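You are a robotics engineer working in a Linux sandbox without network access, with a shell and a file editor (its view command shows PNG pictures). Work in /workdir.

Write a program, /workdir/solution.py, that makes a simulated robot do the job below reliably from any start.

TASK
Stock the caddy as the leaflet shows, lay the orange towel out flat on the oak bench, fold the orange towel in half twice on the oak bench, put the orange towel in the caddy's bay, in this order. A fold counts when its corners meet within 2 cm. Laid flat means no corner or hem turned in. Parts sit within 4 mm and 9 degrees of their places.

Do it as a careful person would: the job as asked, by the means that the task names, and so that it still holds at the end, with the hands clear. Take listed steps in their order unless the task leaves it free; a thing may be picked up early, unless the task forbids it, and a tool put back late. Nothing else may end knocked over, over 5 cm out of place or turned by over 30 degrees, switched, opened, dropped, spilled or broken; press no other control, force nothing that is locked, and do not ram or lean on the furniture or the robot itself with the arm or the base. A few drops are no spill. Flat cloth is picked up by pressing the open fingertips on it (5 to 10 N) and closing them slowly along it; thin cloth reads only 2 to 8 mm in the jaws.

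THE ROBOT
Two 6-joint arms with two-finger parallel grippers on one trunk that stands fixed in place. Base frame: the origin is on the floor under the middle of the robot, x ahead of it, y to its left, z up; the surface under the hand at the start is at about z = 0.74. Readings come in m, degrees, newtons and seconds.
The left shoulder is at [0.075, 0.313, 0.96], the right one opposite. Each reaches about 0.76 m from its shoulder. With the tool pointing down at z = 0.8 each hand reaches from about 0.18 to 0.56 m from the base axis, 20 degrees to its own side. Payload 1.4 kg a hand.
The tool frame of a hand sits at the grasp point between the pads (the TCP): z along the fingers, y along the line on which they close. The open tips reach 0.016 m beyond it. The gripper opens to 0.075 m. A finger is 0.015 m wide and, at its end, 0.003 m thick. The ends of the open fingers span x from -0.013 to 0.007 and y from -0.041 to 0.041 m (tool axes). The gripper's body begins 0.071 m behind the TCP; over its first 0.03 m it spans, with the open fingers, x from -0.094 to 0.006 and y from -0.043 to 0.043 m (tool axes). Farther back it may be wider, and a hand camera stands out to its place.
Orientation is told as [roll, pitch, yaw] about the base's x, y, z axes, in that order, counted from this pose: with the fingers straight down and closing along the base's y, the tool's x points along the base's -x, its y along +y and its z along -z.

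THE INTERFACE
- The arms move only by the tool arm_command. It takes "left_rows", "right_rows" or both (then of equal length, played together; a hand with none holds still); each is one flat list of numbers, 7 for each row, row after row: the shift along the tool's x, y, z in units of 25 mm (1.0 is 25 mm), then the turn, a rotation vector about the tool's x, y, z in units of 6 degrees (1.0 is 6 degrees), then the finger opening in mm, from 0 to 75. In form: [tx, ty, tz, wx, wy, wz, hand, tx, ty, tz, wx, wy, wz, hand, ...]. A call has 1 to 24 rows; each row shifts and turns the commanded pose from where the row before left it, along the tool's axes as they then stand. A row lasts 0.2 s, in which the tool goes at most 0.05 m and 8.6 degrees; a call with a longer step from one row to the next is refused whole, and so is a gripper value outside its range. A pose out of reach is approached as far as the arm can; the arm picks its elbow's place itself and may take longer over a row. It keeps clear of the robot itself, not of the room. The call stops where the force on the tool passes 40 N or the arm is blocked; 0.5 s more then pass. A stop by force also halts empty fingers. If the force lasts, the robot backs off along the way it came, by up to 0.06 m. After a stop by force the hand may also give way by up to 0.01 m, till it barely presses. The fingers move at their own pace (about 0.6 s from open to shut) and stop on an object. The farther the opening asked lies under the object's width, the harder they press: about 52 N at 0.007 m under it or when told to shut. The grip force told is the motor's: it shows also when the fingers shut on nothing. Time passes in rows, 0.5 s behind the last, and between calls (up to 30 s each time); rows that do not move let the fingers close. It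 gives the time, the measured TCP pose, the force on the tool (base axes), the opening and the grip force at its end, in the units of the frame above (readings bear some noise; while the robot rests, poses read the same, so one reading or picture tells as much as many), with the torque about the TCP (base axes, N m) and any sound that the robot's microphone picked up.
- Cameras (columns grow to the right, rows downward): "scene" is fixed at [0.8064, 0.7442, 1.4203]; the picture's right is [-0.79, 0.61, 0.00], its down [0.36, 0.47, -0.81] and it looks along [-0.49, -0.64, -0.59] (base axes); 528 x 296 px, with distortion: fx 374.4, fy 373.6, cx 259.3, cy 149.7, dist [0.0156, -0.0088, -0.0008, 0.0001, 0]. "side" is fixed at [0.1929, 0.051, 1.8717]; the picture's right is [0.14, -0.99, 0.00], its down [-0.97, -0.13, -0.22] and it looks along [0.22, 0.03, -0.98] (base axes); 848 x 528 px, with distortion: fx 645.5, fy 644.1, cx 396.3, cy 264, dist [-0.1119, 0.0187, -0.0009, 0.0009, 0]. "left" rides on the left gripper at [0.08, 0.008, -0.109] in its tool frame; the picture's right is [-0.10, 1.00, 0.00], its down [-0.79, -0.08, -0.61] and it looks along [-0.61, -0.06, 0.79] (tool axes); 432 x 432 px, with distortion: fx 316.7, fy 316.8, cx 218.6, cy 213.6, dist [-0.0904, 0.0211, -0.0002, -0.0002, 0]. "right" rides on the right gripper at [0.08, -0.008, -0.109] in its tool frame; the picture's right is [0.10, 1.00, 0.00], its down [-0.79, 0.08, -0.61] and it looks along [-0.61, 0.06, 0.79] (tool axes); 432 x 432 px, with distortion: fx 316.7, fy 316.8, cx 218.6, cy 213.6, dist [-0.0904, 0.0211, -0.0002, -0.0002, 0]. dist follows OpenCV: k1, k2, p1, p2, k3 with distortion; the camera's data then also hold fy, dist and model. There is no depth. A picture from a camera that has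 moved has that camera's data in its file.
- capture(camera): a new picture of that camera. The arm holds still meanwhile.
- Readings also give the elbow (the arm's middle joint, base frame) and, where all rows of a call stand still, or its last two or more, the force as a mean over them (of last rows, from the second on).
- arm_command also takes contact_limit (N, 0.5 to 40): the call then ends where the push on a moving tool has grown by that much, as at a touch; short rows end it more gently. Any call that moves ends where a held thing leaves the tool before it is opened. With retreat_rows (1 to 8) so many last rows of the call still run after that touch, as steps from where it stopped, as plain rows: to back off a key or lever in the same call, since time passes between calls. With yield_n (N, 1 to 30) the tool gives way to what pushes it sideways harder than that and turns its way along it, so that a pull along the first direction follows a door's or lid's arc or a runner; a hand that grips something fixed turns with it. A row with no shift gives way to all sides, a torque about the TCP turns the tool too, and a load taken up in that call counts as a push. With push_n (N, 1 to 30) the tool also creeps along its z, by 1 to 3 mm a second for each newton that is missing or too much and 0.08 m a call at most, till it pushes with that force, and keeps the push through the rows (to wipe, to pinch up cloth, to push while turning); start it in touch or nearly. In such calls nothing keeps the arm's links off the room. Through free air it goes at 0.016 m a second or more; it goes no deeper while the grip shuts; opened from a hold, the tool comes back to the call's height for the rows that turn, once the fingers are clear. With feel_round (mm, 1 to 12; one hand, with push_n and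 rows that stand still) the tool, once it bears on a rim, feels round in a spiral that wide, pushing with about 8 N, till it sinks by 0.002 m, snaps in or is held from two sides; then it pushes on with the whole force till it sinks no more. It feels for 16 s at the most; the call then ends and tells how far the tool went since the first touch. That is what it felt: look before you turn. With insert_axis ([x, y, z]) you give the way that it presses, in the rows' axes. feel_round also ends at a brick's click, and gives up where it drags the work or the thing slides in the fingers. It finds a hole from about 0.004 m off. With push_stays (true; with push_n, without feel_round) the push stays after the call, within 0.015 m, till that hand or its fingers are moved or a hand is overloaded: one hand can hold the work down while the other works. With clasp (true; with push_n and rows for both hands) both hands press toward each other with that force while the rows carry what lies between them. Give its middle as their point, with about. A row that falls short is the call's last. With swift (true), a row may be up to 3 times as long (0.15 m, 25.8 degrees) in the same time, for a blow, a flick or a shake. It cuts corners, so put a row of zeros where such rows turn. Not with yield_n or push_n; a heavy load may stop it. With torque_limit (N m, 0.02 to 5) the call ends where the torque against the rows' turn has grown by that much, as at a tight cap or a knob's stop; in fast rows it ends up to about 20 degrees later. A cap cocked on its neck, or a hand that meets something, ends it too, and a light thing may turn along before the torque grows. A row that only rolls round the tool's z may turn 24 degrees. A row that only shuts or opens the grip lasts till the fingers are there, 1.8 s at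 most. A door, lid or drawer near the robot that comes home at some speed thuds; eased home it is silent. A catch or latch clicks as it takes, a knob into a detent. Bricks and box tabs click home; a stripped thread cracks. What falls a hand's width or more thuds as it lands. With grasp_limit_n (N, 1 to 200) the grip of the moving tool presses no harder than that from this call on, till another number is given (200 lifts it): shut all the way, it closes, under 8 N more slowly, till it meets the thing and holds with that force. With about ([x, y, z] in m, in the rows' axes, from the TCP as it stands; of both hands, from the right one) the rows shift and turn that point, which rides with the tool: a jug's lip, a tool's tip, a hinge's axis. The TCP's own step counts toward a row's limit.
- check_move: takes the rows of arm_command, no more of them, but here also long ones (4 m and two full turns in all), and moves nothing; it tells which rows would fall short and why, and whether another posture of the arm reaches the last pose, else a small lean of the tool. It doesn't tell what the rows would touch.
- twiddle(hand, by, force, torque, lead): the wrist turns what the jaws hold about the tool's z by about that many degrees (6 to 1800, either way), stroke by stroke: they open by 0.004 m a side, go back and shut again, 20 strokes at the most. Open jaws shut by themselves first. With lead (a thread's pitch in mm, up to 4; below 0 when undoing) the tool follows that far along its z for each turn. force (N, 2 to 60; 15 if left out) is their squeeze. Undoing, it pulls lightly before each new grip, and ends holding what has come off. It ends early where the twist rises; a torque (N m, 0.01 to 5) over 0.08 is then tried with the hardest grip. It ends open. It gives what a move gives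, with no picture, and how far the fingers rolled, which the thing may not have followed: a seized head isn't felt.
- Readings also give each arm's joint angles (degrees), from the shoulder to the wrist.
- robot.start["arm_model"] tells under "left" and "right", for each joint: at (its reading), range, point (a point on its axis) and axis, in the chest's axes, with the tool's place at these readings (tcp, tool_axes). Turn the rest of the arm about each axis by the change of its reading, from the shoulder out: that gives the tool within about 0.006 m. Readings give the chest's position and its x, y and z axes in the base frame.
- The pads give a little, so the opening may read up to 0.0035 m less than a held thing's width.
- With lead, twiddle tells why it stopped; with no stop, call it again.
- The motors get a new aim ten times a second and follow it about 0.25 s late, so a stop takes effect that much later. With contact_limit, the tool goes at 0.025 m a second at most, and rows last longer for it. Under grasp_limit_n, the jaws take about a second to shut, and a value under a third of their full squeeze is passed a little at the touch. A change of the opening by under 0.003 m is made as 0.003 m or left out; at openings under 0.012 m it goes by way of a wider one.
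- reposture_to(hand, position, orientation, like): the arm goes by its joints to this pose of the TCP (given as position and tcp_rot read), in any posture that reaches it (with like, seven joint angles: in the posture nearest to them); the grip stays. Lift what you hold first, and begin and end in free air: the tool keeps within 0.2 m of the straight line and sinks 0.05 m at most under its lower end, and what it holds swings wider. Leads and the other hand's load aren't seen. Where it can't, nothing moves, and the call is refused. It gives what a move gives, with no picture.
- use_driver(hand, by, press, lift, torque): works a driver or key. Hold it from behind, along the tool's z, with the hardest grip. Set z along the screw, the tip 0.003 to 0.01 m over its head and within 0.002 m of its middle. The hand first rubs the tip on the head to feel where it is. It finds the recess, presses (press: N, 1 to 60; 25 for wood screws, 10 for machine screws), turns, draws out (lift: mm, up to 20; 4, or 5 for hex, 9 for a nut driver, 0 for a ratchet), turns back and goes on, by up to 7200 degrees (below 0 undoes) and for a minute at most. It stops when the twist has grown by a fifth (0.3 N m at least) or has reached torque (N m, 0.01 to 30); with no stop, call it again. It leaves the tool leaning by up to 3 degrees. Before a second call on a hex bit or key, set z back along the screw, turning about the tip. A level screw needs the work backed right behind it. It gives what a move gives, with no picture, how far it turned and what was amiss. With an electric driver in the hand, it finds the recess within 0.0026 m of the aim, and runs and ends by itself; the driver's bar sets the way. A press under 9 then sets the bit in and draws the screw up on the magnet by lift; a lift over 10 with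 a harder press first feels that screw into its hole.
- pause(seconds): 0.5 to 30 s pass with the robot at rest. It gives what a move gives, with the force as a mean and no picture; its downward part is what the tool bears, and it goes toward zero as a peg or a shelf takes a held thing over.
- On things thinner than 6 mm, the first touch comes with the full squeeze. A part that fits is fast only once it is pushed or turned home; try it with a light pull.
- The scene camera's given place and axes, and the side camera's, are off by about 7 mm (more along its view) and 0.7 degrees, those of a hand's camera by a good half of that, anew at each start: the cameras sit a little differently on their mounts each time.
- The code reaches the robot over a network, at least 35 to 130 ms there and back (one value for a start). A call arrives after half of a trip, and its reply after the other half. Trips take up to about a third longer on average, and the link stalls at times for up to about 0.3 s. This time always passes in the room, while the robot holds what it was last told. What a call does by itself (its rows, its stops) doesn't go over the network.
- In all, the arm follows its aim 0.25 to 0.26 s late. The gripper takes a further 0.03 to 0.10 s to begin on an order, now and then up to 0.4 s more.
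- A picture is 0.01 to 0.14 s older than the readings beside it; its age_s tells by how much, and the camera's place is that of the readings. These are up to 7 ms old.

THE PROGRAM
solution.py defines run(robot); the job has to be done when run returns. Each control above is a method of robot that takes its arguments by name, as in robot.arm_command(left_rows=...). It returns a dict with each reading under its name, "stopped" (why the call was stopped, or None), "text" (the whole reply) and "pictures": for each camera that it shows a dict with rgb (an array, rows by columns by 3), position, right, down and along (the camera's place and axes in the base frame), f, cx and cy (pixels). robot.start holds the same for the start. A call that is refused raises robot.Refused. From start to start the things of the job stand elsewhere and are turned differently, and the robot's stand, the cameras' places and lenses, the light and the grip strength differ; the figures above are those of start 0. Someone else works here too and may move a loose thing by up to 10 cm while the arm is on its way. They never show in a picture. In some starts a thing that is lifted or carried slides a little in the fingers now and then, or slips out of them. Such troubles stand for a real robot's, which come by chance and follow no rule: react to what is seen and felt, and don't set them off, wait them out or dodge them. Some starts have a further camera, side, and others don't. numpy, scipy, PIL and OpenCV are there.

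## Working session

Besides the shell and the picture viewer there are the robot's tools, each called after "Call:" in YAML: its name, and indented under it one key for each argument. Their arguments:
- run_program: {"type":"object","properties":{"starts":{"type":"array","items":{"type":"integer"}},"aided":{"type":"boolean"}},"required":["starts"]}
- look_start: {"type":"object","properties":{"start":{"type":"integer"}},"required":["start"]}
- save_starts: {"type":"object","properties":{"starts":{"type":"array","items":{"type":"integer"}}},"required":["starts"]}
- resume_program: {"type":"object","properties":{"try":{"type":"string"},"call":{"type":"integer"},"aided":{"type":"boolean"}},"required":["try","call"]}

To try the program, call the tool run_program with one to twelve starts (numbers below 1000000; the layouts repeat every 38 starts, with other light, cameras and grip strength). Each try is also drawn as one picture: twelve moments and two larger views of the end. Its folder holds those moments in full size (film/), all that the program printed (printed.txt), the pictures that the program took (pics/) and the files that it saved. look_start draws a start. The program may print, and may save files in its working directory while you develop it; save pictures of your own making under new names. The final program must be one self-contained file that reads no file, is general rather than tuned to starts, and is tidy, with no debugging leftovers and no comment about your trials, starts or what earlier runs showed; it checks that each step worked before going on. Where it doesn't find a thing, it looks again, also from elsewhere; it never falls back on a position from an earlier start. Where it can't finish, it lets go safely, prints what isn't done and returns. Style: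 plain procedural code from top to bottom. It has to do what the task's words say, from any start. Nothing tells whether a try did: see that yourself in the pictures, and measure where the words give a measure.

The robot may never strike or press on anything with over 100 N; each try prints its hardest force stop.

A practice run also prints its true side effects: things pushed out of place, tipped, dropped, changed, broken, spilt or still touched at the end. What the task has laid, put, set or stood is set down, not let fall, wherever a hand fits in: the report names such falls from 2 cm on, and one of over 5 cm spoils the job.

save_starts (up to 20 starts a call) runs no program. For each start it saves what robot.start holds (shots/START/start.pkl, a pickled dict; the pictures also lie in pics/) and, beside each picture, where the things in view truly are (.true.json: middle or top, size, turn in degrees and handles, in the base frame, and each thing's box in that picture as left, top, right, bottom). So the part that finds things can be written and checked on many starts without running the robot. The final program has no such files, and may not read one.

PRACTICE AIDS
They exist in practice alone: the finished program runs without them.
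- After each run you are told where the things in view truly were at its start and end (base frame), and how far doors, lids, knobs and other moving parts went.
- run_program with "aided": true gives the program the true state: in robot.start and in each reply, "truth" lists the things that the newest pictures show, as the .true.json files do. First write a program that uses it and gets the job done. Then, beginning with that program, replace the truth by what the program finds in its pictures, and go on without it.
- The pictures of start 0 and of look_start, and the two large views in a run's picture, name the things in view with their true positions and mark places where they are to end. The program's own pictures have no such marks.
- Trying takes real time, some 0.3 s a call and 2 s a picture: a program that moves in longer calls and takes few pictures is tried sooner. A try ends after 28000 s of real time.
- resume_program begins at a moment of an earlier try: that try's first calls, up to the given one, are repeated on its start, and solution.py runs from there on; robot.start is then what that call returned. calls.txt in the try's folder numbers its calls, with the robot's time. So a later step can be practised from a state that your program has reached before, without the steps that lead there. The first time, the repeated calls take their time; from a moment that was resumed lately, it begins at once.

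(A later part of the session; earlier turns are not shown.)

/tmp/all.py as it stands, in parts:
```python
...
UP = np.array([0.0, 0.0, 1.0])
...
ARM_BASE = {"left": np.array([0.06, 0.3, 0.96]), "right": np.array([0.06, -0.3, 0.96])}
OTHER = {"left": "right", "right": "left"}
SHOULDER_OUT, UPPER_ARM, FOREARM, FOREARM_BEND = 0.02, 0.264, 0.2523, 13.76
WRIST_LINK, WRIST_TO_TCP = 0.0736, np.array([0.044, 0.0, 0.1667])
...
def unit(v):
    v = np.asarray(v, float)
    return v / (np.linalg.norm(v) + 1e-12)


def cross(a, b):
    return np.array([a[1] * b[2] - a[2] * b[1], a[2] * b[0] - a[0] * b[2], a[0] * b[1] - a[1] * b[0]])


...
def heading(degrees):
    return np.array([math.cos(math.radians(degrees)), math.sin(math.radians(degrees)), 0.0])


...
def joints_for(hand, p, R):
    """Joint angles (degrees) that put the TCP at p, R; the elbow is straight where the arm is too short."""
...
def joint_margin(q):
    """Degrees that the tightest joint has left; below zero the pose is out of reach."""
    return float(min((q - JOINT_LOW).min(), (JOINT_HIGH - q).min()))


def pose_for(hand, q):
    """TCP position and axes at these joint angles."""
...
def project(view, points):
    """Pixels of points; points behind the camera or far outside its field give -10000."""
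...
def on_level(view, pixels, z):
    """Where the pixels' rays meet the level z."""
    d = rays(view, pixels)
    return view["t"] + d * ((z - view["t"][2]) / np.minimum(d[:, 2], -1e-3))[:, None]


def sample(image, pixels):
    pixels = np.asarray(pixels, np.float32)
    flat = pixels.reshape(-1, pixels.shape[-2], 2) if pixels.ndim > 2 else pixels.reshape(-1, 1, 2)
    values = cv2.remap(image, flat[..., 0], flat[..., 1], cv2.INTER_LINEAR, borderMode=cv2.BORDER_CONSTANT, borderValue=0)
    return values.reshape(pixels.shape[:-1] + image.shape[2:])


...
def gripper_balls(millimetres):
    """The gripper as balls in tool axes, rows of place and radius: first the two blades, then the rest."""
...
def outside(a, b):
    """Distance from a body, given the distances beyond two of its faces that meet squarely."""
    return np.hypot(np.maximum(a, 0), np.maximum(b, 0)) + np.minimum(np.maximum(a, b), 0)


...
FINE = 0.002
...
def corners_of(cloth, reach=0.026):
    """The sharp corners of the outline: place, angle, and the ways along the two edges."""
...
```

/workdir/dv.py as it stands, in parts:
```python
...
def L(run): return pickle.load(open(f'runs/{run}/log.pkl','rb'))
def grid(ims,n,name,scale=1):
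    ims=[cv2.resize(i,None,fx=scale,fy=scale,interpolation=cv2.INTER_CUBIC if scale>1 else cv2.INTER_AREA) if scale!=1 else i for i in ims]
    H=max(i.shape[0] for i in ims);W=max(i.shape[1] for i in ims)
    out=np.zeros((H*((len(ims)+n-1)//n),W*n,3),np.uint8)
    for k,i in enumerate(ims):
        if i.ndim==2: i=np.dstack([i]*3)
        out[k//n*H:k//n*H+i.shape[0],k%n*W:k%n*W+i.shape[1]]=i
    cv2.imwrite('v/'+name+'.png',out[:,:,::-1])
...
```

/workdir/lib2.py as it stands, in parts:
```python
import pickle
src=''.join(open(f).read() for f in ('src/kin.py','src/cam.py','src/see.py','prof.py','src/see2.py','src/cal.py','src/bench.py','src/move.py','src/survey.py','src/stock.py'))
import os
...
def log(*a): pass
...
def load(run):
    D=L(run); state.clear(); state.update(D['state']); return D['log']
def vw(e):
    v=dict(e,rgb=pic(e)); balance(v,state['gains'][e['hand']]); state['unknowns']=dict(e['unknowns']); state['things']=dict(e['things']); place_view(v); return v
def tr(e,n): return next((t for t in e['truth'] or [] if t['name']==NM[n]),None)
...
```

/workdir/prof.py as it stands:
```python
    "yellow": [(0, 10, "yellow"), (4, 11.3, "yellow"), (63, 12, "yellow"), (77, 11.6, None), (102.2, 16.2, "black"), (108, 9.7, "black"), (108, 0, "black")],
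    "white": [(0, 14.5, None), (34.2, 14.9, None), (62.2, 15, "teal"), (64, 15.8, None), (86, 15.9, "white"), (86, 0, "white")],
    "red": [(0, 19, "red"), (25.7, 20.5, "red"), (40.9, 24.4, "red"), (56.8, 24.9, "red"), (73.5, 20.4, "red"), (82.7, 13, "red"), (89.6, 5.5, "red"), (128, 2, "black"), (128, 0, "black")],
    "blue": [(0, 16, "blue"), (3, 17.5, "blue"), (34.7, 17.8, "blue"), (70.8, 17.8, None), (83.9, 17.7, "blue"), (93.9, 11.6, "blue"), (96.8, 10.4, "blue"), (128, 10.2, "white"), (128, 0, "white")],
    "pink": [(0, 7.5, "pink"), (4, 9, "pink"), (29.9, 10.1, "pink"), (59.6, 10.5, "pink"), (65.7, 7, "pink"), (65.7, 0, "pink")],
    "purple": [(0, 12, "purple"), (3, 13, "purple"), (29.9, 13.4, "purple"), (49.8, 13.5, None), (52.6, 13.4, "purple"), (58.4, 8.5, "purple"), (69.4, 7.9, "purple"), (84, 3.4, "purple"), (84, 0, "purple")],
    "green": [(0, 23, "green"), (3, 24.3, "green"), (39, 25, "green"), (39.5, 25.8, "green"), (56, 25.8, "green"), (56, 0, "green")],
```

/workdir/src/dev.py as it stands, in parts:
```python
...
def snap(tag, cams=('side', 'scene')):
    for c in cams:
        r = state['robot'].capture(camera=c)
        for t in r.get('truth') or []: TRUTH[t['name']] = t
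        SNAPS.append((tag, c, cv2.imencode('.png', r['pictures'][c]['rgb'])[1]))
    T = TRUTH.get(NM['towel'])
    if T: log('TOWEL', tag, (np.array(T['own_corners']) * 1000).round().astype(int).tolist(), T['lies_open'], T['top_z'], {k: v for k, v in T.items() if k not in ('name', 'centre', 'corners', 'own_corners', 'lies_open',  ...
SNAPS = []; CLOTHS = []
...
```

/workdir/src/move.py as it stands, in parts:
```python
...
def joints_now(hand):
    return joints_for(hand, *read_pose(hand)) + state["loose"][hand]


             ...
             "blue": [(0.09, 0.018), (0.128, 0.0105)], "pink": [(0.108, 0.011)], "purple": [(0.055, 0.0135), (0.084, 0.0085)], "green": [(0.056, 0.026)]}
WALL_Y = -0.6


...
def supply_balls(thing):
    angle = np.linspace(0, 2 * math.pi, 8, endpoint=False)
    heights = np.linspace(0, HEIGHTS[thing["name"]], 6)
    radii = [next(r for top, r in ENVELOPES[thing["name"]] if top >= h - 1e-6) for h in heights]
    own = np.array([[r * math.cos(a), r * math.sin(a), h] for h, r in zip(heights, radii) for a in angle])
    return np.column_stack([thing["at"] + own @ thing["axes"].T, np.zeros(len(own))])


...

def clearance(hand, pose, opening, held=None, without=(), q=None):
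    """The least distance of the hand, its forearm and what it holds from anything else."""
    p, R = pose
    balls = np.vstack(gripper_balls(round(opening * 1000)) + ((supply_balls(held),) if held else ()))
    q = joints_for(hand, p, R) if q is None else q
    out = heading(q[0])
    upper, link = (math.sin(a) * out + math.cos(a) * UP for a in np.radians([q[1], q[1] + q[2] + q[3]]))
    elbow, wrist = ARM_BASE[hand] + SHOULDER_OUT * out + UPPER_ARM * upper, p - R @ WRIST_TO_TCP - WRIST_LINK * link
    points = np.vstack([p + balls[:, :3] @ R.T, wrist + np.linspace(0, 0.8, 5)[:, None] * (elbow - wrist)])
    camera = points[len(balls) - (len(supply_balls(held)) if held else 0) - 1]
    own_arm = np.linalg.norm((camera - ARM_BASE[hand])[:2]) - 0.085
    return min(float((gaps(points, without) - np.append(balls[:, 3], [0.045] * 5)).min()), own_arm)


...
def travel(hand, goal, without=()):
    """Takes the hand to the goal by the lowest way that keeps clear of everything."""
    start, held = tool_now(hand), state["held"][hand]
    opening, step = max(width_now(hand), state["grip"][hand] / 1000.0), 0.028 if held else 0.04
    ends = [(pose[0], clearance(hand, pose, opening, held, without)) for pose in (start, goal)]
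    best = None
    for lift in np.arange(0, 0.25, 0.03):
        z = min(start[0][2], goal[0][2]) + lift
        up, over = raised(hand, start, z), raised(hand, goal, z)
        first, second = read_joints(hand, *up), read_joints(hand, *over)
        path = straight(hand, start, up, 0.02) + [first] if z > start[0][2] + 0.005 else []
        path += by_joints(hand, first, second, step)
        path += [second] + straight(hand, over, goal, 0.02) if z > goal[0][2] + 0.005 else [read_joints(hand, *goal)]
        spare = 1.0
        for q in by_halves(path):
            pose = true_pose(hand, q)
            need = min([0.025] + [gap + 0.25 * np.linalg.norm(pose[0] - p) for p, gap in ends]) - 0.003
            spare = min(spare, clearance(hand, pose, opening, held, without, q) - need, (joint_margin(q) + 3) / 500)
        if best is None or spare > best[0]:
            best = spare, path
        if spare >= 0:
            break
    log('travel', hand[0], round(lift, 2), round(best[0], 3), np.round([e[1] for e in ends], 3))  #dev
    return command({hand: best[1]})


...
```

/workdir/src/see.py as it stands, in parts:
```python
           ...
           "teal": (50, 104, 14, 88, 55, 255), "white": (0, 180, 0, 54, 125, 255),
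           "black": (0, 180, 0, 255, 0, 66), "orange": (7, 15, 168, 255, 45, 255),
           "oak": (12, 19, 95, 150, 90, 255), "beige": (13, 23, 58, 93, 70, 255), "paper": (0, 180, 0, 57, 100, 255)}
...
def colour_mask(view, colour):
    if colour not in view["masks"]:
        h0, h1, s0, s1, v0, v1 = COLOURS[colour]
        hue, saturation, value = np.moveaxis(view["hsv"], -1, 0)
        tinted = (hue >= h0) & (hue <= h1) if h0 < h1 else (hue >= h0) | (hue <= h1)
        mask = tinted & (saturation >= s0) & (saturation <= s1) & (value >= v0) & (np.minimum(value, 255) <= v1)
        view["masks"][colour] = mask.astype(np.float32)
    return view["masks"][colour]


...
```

```bash
cd /workdir && python - <<'E'
import pickle,re,collections
o=pickle.load(open('runs/018_start0/meet.pkl','rb'))
for x in o[:3]: print(x[3][:700],'\n')
c=collections.Counter(re.sub(r'[\d.]+','N',m) for x in o for m in set(re.findall(r'row \d+: ([^;)]*)',x[3])))
print(c.most_common(12))
E
```

```text
right hand would fall short: row 13, 14, 15, 16, 17, 18, 19, 20, 21, 22, 23, 24 (row 13: the arm would meet the other arm; short by 0.011 m and 0.0 degrees; another posture of the arm reaches the last pose) 

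right hand would fall short: row 1, 2, 3, 4, 5, 6, 7, 8, 9, 10, 11, 12, 13, 19, 20, 21, 22, 23, 24 (row 1: the arm would meet the robot's body; short by 0.107 m and 24.0 degrees; another posture of the arm reaches the last pose) 

left hand would fall short: row 15, 16, 17, 18, 19, 20, 21, 22, 23, 24 (row 15: the arm would meet the other arm; short by 0.01 m and 0.0 degrees; another posture of the arm reaches the last pose) 

[('the arm would meet the other arm', 194), ("the arm would meet the robot's body", 127), ('the arm is stretched', 1)]
```

```bash
cd /workdir && export OMP_NUM_THREADS=1 && cat > t29.py <<'E'
exec(open('lib2.py').read())
import re
o=pickle.load(open('runs/018_start0/meet.pkl','rb'))
def parse(text):
    r={}
    for m in re.finditer(r'(left|right) hand would fall short: row ([\d, ]+) \(row (\d+): ([^;]*); short by ([\d.]+)',text):
        r[m[1]]=([int(k) for k in m[2].split(',')],m[4],float(m[5]))
    return r
def parts(hand,pose):
    p,R=pose; q=joints_for(hand,p,R); out=heading(q[0])
    upper,link=(math.sin(a)*out+math.cos(a)*UP for a in np.radians([q[1],q[1]+q[2]+q[3]]))
    j5=p-R@WRIST_TO_TCP; j4=j5-WRIST_LINK*link; el=ARM_BASE[hand]+SHOULDER_OUT*out+UPPER_ARM*upper
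    return q,el,j4,j5,p+R@[0.088,0,-0.118]
if __name__=='__main__':
  B=[];G=[]
  for hand,a,poses,text in o:
    r=parse(text); other=OTHER[hand]
    if hand not in r: G.append((hand,a))
    elif 'body' in r[hand][1]: B.append((hand,a,r[hand][2]))
    if other not in r or r[other][0][0]>1: G.append((other,poses[0]))
    elif 'body' in r[other][1]: B.append((other,poses[0],r[other][2]))
  print(len(B),len(G))
  for h,a,s in B[:30]:
    q,el,j4,j5,cam=parts(h,a); print(h[0],a[0].round(2),q.round().astype(int),'j4',j4.round(2),'cam',cam.round(2),s)
E
python t29.py
```

```text
134 564
r [ 0.11 -0.15  0.8 ] [ 71  -9 158  19  87  13] j4 [ 0.11 -0.15  1.04] cam [ 0.05 -0.24  0.89] 0.107
r [0.08 0.02 0.79] [ 74  25 124  31  97  92] j4 [ 0.14 -0.    1.02] cam [0.01 0.04 0.91] 0.139
r [-0.02 -0.02  0.97] [109 -22 131  32  83   9] j4 [ 0.   -0.14  1.18] cam [-0.   -0.16  1.  ] 0.06
r [ 0.06 -0.17  0.78] [ 81   9 150  27  92  16] j4 [ 0.09 -0.1   1.01] cam [ 0.03 -0.23  0.91] 0.164
l [0.27 0.15 0.81] [-64   5 160 -10 147 -61] j4 [0.13 0.15 1.  ] cam [0.12 0.12 0.8 ] 0.229
r [-0.02 -0.04  0.83] [ 87  15 130  38 109  78] j4 [ 0.08 -0.02  1.05] cam [-0.06 -0.05  0.97] 0.134
l [0.06 0.03 0.78] [-105   19  138   23  129  -90] j4 [-0.01  0.05  1.01] cam [-0.08  0.07  0.81] 0.357
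r [ 0.17 -0.19  0.78] [ 44  -6 162  13  85  24] j4 [ 0.16 -0.2   1.02] cam [ 0.06 -0.23  0.87] 0.047
l [0.18 0.08 0.78] [-63   4 160 -14  97 -12] j4 [0.13 0.15 1.  ] cam [0.09 0.19 0.83] 0.239
l [0.23 0.22 0.79] [ -4  -1 158  19  53  85] j4 [0.23 0.29 1.02] cam [0.23 0.37 0.83] 0.037
l [0.07 0.18 0.79] [-85 -13 165  19  89   3] j4 [0.07 0.17 1.03] cam [0.07 0.28 0.89] 0.251
r [ 0.21 -0.21  0.85] [ 31 -16 149  33  87  11] j4 [ 0.2  -0.21  1.09] cam [ 0.11 -0.24  0.94] 0.016
r [ 0.28 -0.08  0.77] [ 45  23 129  14  80  36] j4 [ 0.27 -0.09  1.01] cam [ 0.17 -0.1   0.86] 0.008
r [ 0.05 -0.08  0.79] [ 87  18 132  33  91  17] j4 [ 0.07 -0.02  1.03] cam [ 0.03 -0.16  0.91] 0.158
r [ 0.28 -0.14  0.84] [ 56  -9 161  -9  46  42] j4 [ 0.14 -0.18  1.03] cam [ 0.13 -0.14  0.84] 0.016
l [0.29 0.14 0.78] [-37   7 159 -23  94  -5] j4 [0.2 0.2 1. ] cam [0.17 0.21 0.82] 0.066
l [0.27 0.05 0.77] [-53  20 136   1 103 -28] j4 [0.22 0.09 1.01] cam [0.15 0.1  0.84] 0.059
r [ 0.29 -0.02  0.77] [ 53  25 131  -5  78  21] j4 [ 0.23 -0.07  1.  ] cam [ 0.18 -0.09  0.83] 0.007
r [0.13 0.01 0.8 ] [ 78  23 121  24  90   1] j4 [0.13 0.01 1.04] cam [ 0.1  -0.1   0.89] 0.111
r [ 0.21 -0.07  0.78] [ 60  13 142  10  76  41] j4 [ 0.18 -0.09  1.02] cam [ 0.09 -0.11  0.86] 0.014
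l [0.1  0.14 0.78] [-68  -3 158  22  97 -63] j4 [0.12 0.15 1.03] cam [-0.    0.15  0.89] 0.25
l [0.18 0.12 0.79] [-76   6 152  19 128 -85] j4 [0.11 0.11 1.02] cam [0.04 0.09 0.82] 0.272
l [-0.08  0.    0.78] [-121   24  125   23  116  -72] j4 [-0.09  0.04  1.02] cam [-0.17  0.1   0.85] 0.447
r [ 0.27 -0.42  0.78] [-29   9 146   9  95 -18] j4 [ 0.25 -0.41  1.02] cam [ 0.16 -0.39  0.87] 0.006
l [0.2  0.08 0.79] [-59  12 139  19 102 -50] j4 [0.19 0.09 1.03] cam [0.08 0.09 0.88] 0.27
r [ 0.31 -0.17  0.77] [ 35  12 155 -20  70  28] j4 [ 0.21 -0.19  0.99] cam [ 0.17 -0.17  0.81] 0.037
r [ 0.19 -0.06  0.77] [ 65  25 126  26  91 -22] j4 [ 0.19 -0.03  1.01] cam [ 0.18 -0.15  0.88] 0.056
l [ 0.27 -0.03  0.84] [-67  20 119  17 125 -53] j4 [0.18 0.01 1.06] cam [ 0.13 -0.01  0.87] 0.003
r [ 0.17 -0.33  0.85] [-22 -36 159  55 110 -84] j4 [ 0.16 -0.34  1.09] cam [ 0.11 -0.44  0.93] 0.059
r [ 0.16 -0.08  0.79] [ 67   7 143  21  74  59] j4 [ 0.15 -0.09  1.04] cam [ 0.04 -0.09  0.88] 0.036
```

```bash
cd /workdir && export OMP_NUM_THREADS=1 && cat > t30.py <<'E'
__name__='x'
exec(open('t29.py').read())
from scipy.optimize import least_squares
B=[];G=[];M=[];F=[]
for hand,a,poses,text in o:
    r=parse(text); other=OTHER[hand]
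    if hand not in r: G.append((hand,a))
    elif 'body' in r[hand][1]: B.append((hand,a,r[hand][2]))
    if other not in r or r[other][0][0]>1: G.append((other,poses[0]))
    elif 'body' in r[other][1]: B.append((other,poses[0],r[other][2]))
    if hand in r: continue
    if other not in r: F.append((hand,a,poses[-1]))
    elif 'other arm' in r[other][1] and r[other][0][0]>1:
        k=r[other][0][0]-1; d=unit(poses[0][0]-poses[1][0])
        M.append((hand,a,(poses[k][0]+d*r[other][2],poses[k][1])))
def stand(h,pose):
    b=np.vstack(gripper_balls(50)); P=pose[0]+b[:,:3]@pose[1].T
    return (outside(P[:,0]-0.14,P[:,2]-0.93)-b[:,3]).min()
print('good',np.sort([stand(*g) for g in G])[:12].round(3)); print('bad',sorted([(round(stand(h,a),3),s) for h,a,s in B])[-14:])
print(len(M),len(F))
def geo(hand,pose):
    p,R=pose; q,el,j4,j5,cam=parts(hand,pose); link=unit(j5-j4); side=heading(q[0]+90); hinge=cross(link,side)
    return p,R,el,j4,j5,link,side,hinge
def balls(g,x):
    p,R,el,j4,j5,link,side,hinge=g
    c=[el+(j4-el)*t for t in (0,.25,.5,.72)]+[j4,j4+link*.037+hinge*x[9],j5+hinge*x[10],j5+hinge*x[11]]
    r=[x[0]]*3+[x[1],x[2],x[3],x[4],x[5]]
    own=np.array([[-.044,0,-.125],[-.044,x[12],-.07],[-.044,-x[12],-.07],[.088,0,-.118],[-.01,0,-.01],[-.06,0.03,-.04],[-.06,-0.03,-.04]])
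    return np.vstack([c,p+own@R.T]),np.array(r+[x[6],x[7],x[7],x[8],x[13],x[14],x[14]])
def gap(ga,gb,x,which=False):
    (A,ra),(Bb,rb)=balls(ga,x),balls(gb,x); D=np.linalg.norm(A[:,None]-Bb[None],axis=2)-ra[:,None]-rb[None]
    return tuple(sorted(np.unravel_index(D.argmin(),D.shape))) if which else D.min()
GM=[(geo(h,a),geo(OTHER[h],b)) for h,a,b in M]; GF=[(geo(h,a),geo(OTHER[h],b)) for h,a,b in F]
x0=np.array([.045,.045,.05,.04,.04,.04,.045,.045,.035,0.04,0.0,0.045,.025,.025,.025])
f=lambda x:np.concatenate([[gap(a,b,x) for a,b in GM],[min(0,gap(a,b,x)) for a,b in GF],(x-x0)*0.2])
for sgn in (1,-1):
    x0[9],x0[11]=0.04*sgn,0.045*sgn
    s=least_squares(f,x0,loss='soft_l1',f_scale=0.004); e=f(s.x)[:len(GM)]
    print(s.x.round(3),e.std().round(4),np.percentile(e,[0,5,50,95,100]).round(3))
    import collections; print(collections.Counter(gap(a,b,s.x,True) for a,b in GM).most_common(12))
E
python t30.py
```

```text
good [-0.057 -0.042 -0.04  -0.035 -0.031 -0.028 -0.027 -0.023 -0.023 -0.021 -0.019 -0.019]
bad [(-0.002, 0.134), (-0.0, 0.041), (0.001, 0.064), (0.002, 0.037), (0.002, 0.064), (0.006, 0.007), (0.006, 0.047), (0.006, 0.078), (0.007, 0.039), (0.012, 0.096), (0.012, 0.308), (0.023, 0.06), (0.028, 0.041), (0.037, 0.037)]
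181 41
[ 0.031  0.024  0.053  0.034  0.035  0.036 -0.003  0.01   0.016  0.061  0.006  0.066  0.107  0.018  0.005] 0.0069 [-0.014 -0.007  0.     0.014  0.038]
[((7, 7), 68), ((4, 7), 29), ((6, 7), 20), ((5, 7), 16), ((4, 5), 11), ((5, 6), 5), ((6, 11), 4), ((12, 12), 3), ((7, 11), 3), ((10, 13), 3), ((12, 14), 3), ((10, 12), 3)]
[ 0.028  0.02   0.056  0.022  0.039  0.037  0.022  0.009  0.014 -0.035  0.06   0.004  0.07   0.014  0.007] 0.0072 [-0.012 -0.008 -0.     0.015  0.03 ]
[((6, 6), 80), ((4, 6), 34), ((6, 7), 24), ((4, 4), 4), ((10, 13), 4), ((9, 10), 4), ((8, 11), 3), ((10, 14), 3), ((9, 13), 3), ((6, 11), 3), ((7, 11), 2), ((6, 9), 2)]
```

```bash
cd /workdir && export OMP_NUM_THREADS=1 && cat > t31.py <<'E'
exec(open('lib2.py').read())
import sys,re
# run:k  -> top-down rectified view k with the true corners
ims=[]
for a in sys.argv[3:]:
    run,k=a.split(':'); D=load(run); e=D[int(k)]; v=vw(e); T=tr(e,'towel')
    c=np.array(T['own_corners']); mid=c.mean(0); g=np.arange(0.21,-0.21,-0.001)
    P=np.stack(np.broadcast_arrays(mid[0]+g[:,None],mid[1]+g[None,:],0.745),-1)
    im=np.clip(sample(v['colour'],project(v,P)),0,255).astype(np.uint8).copy()
    px=lambda p:(int(round((mid[1]+0.21-p[1])*1000)),int(round((mid[0]+0.21-p[0])*1000)))
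    for i,q in enumerate(c):
        q=on_level(v,project(v,q[None]),0.745)[0]; cv2.circle(im,px(q),2,(0,0,255),-1); cv2.putText(im,str(i),px(q),0,0.5,(0,0,255))
    ims.append(im)
grid(ims,int(sys.argv[1]),'a',float(sys.argv[2]))
E
python t31.py 3 1 017_start2:21 017_start2:23 017_start2:15 017_start8:21 017_start8:23 017_start12:25
```

```text
(no output)
```

View /workdir/v/a.png

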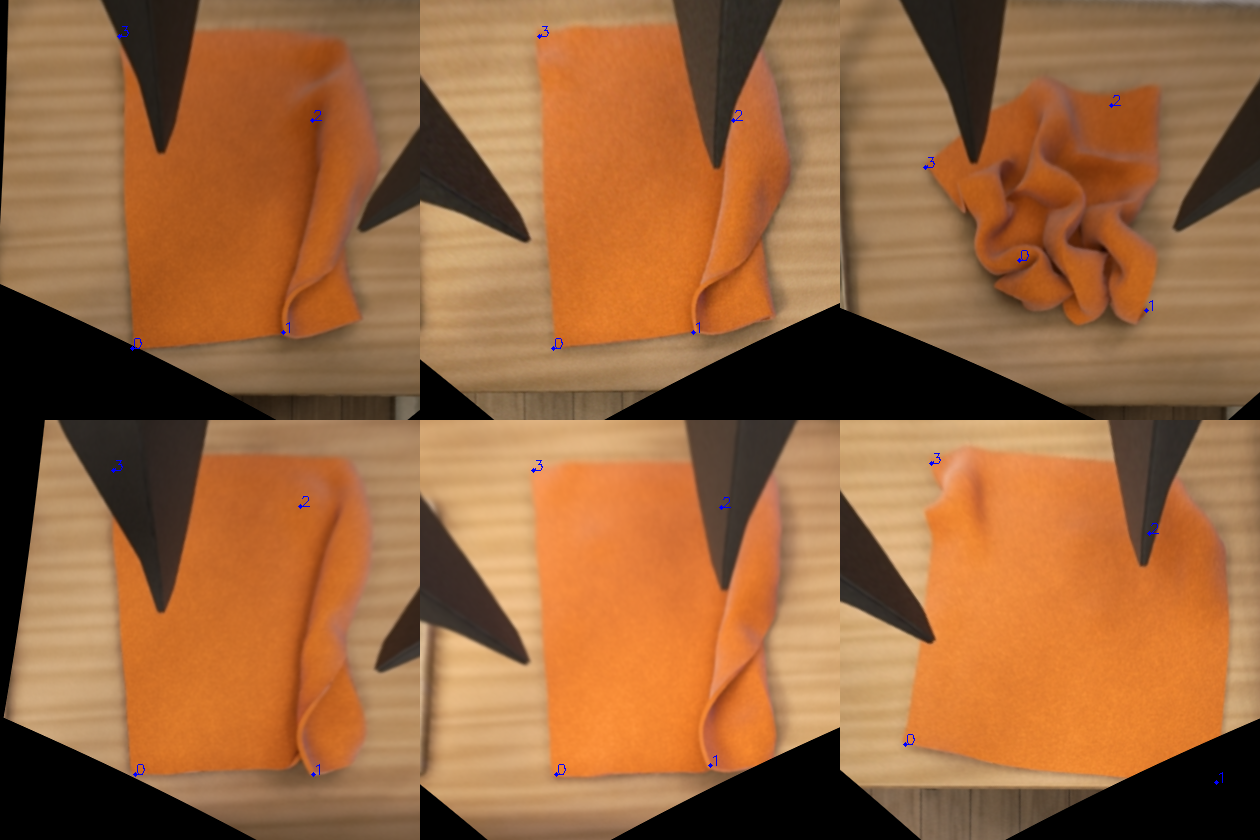

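```bash
cd /workdir && export OMP_NUM_THREADS=1 && cat > t32.py <<'E'
exec(open('lib2.py').read())
import sys,re
ims=[]
for run in sys.argv[3:]:
    D=L(run); txt=open(f'runs/{run}/log.txt').read()
    for c in D['cloths']:
        if c is None: continue
        im=np.dstack([c['mask']*np.uint8(160)]*3)[::-1,::-1].copy(); n=im.shape[0]-1
        px=lambda p:(int(round(n-(p[1]-c['origin'][1])/FINE)),int(round(n-(p[0]-c['origin'][0])/FINE)))
        for k in corners_of(c): cv2.circle(im,px(k['at']),2,(255,0,0),-1)
        for q in c.get('true',[]): cv2.circle(im,px(q),1,(0,255,0),-1)
        ims.append(im[40:-40,40:-40])
grid(ims,int(sys.argv[1]),'a',float(sys.argv[2]))
E
python t32.py 4 1.3 017_start12 017_start2 017_start8
```

```text
(no output)
```

View /workdir/v/a.png

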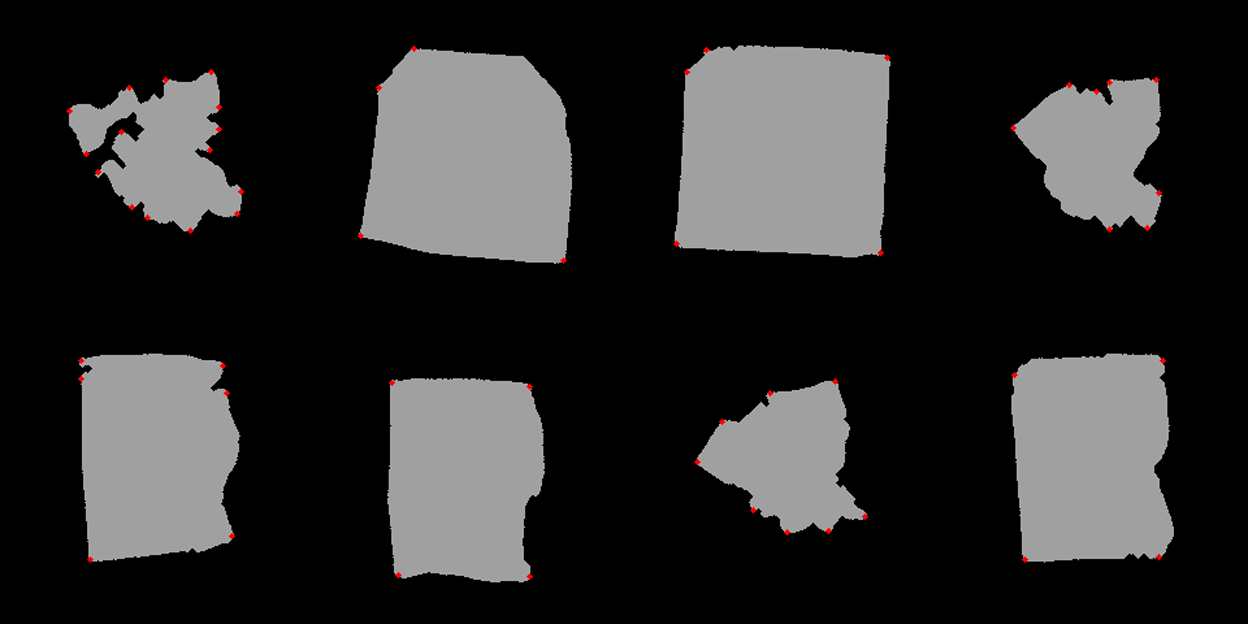

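```bash
cd /workdir && export OMP_NUM_THREADS=1 && cat > t33.py <<'E'
exec(open('lib2.py').read())
ims=[]
for a in ('017_start12:18','017_start12:25','017_start12:31','017_start8:22','017_start2:16','013_start0:2','013_start21:4','013_start16:3'):
    run,k=a.split(':'); D=load(run); v=vw(D[int(k)]); c=v['colour']; R,G,B=c[...,0]+1,c[...,1],c[...,2]
    g,b=G/R,B/R
    H=np.histogram2d(b[(R>40)&(v['clear']>0)],g[(R>40)&(v['clear']>0)],bins=108,range=[[0,1.08],[0,1.08]])[0]
    h=cv2.resize(np.clip(np.log1p(H)*32,0,255).astype(np.uint8),(432,432),interpolation=cv2.INTER_NEAREST); h=np.dstack([h]*3)
    for t in range(0,432,40): h[t,::4]=(0,160,0); h[::4,t]=(0,160,0)
    im=np.clip(c,0,255).astype(np.uint8)
    m=((g<0.68)&(g>0.33)&(b<g-0.03)&(R>40)); cs=cv2.findContours(m.astype(np.uint8),cv2.RETR_LIST,cv2.CHAIN_APPROX_NONE)[0]; cv2.drawContours(im,cs,-1,(0,0,255),1)
    ims+=[im,h]
grid(ims,4,'a',0.72)
E
python t33.py
```

```text
(no output)
```

View /workdir/v/a.png

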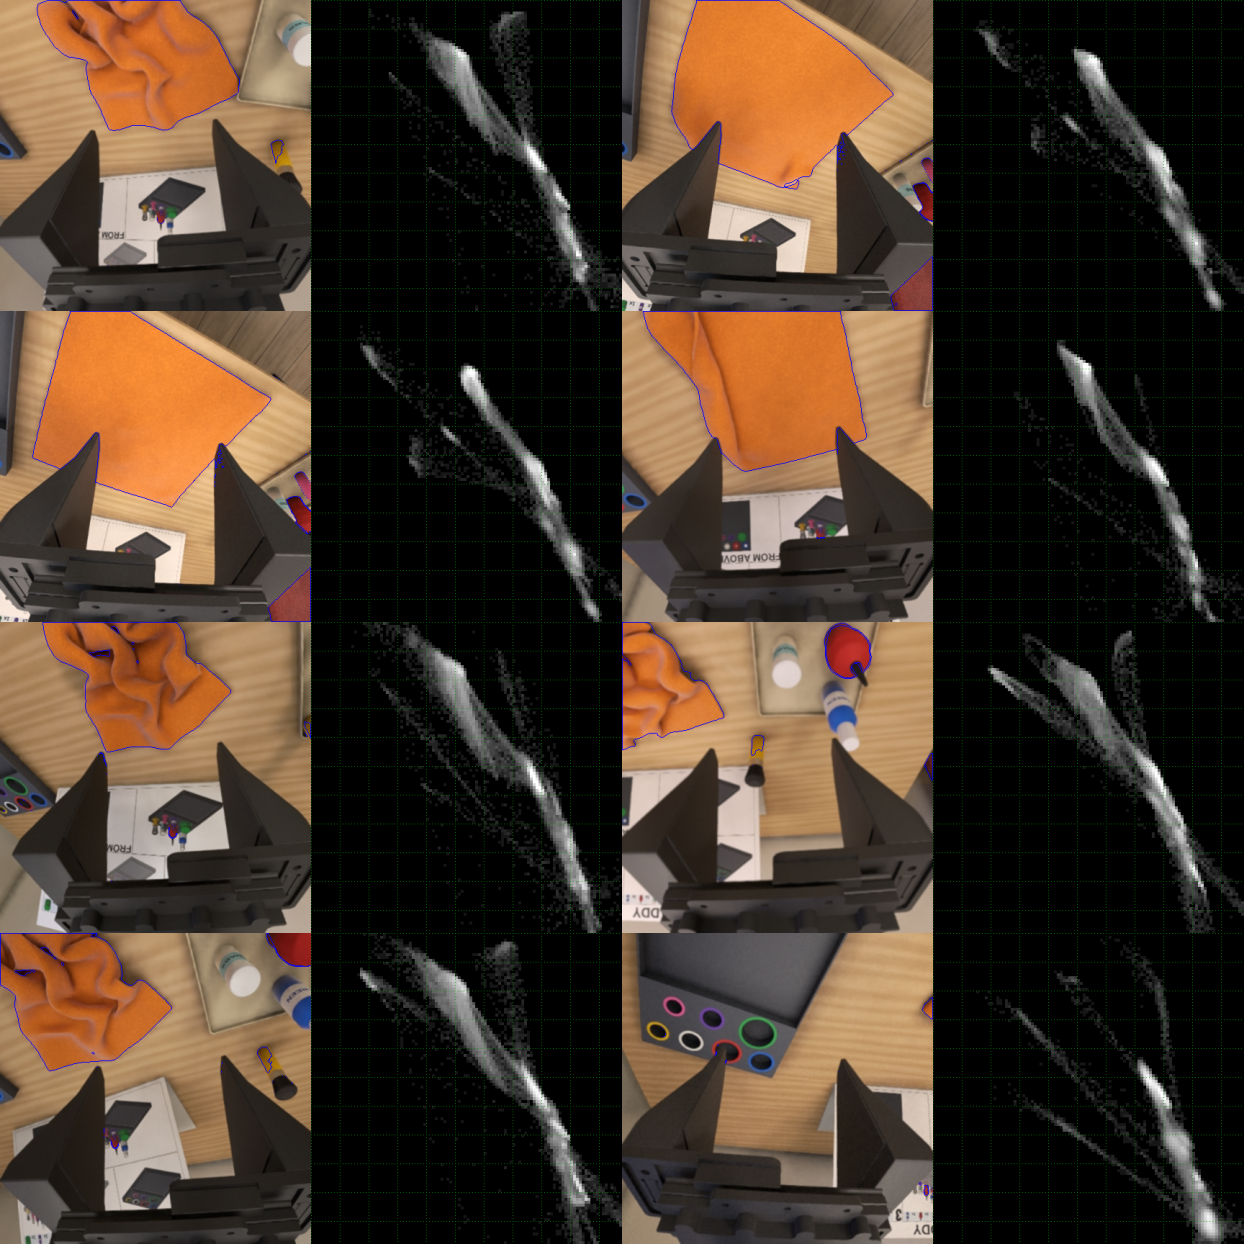

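```bash
cd /workdir && export OMP_NUM_THREADS=1 && grep -n orange src/*.py prof.py | cut -c1-140 && python - <<'E'
import re
p='src/see.py'; s=open(p).read()
s=s.replace('"orange": (7, 15, 168, 255, 45, 255)','"orange": (6.5, 16, 100, 255, 40, 255)')
s=s.replace('''        view["masks"][colour] = mask.astype(np.float32)''','''        if colour == "orange":
            mask &= saturation * (1 - hue / 30) > 80
        view["masks"][colour] = mask.astype(np.float32)''')
open(p,'w').write(s)
p='src/move.py'; s=open(p).read()
s=s.replace('''def clearance(hand, pose, opening, held=None, without=(), q=None):
    """The least distance of the hand, its forearm and what it holds from anything else."""
    p, R = pose
    balls = np.vstack(gripper_balls(round(opening * 1000)) + ((supply_balls(held),) if held else ()))
    q = joints_for(hand, p, R) if q is None else q
    out = heading(q[0])
    upper, link = (math.sin(a) * out + math.cos(a) * UP for a in np.radians([q[1], q[1] + q[2] + q[3]]))
    elbow, wrist = ARM_BASE[hand] + SHOULDER_OUT * out + UPPER_ARM * upper, p - R @ WRIST_TO_TCP - WRIST_LINK * link
''','''def arm_parts(hand, pose, q):
    """The elbow, the wrist, and the way of the link beyond the wrist."""
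    out = heading(q[0])
    upper, link = (math.sin(a) * out + math.cos(a) * UP for a in np.radians([q[1], q[1] + q[2] + q[3]]))
    return ARM_BASE[hand] + SHOULDER_OUT * out + UPPER_ARM * upper, pose[0] - pose[1] @ WRIST_TO_TCP - WRIST_LINK * link, link


def arm_balls(hand, q):
    """The forearm, the wrist's motors and the gripper as a few balls, rows of place and radius."""
    p, R = pose_for(hand, q)
    elbow, wrist, link = arm_parts(hand, (p, R), q)
    hinge = cross(link, heading(q[0] + 90))
    arm = [[*(elbow + part * (wrist - elbow)), 0.035] for part in (0, 0.25, 0.5, 0.75)]
    arm += [[*(wrist + along * link + out * hinge), r] for along, out, r in ((0, 0, 0.055), (0.037, 0.06, 0.035), (0.074, 0.006, 0.036), (0.074, 0.066, 0.038))]
    return np.vstack([arm, np.column_stack([p + HAND_BALLS[:, :3] @ R.T, HAND_BALLS[:, 3]])])


def apart(a, b):
    """The distance between two sets of balls."""
    return float((np.linalg.norm(a[:, None, :3] - b[:, :3], axis=2) - a[:, None, 3] - b[:, 3]).min())


def clearance(hand, pose, opening, held=None, without=(), q=None):
    """The least distance of the hand, its forearm and what it holds from anything else."""
    p, R = pose
    balls = np.vstack(gripper_balls(round(opening * 1000)) + ((supply_balls(held),) if held else ()))
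    elbow, wrist, _ = arm_parts(hand, pose, joints_for(hand, p, R) if q is None else q)
''')
s=s.replace('''WALL_Y = -0.6
''','''HAND_BALLS = np.array([[-0.044, 0, -0.125, 0.04], [0.088, 0, -0.118, 0.026], [-0.005, 0, -0.003, 0.02]]
                      + [[x, side * y, z, r] for side in (-1, 1) for x, y, z, r in ((-0.045, 0.075, -0.07, 0.03), (-0.06, 0.02, -0.04, 0.022))])
WALL_Y = -0.6
''')
s=s.replace('''    best = None
    for lift in np.arange(0, 0.25, 0.03):''','''    best, other = None, arm_balls(OTHER[hand], joints_now(OTHER[hand]))
    for lift in np.arange(0, 0.25, 0.03):''')
s=s.replace('''(joint_margin(q) + 3) / 500)''','''(joint_margin(q) + 3) / 500, apart(arm_balls(hand, q), other) - 0.008)''')
open(p,'w').write(s)
E
cat > t34.py <<'E'
exec(open('t30.py').read().split("def geo")[0])
e=np.array([apart(arm_balls(h,joints_for(h,*a)),arm_balls(OTHER[h],joints_for(OTHER[h],*b))) for h,a,b in M]); print(np.percentile(e,[0,5,25,50,75,95,99,100]).round(3))
E
python t34.py | tail -1
```

```text
src/dev.py:5:NM = dict(blue='blue screen spray', red='red air blower', white='white swab tube', yellow='yellow key brush', green='green gel 
src/devmore.py:48:    t=[t for t in LOG[-1]['truth'] if t['name']=='orange towel']
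src/devmotion.py:63:    return [t for t in r if t['name']=='orange towel']
src/see.py:11:           "black": (0, 180, 0, 255, 0, 66), "orange": (7, 15, 168, 255, 45, 255),
src/survey.py:179:    orange = ndimage.binary_opening(share_of(views, "orange", MAP_POINTS + 0.003 * UP)[0] > 0.4, iterations=2)
src/survey.py:180:    labels, count = ndimage.label(ndimage.binary_closing(orange, iterations=2))
src/towel.py:14:    share, seen = share_of(views, "orange", np.stack(np.broadcast_arrays(middle[0] + span[:, None], middle[1] + span[None, :
[-0.055 -0.038 -0.027 -0.019 -0.009  0.     0.006  0.014]
```

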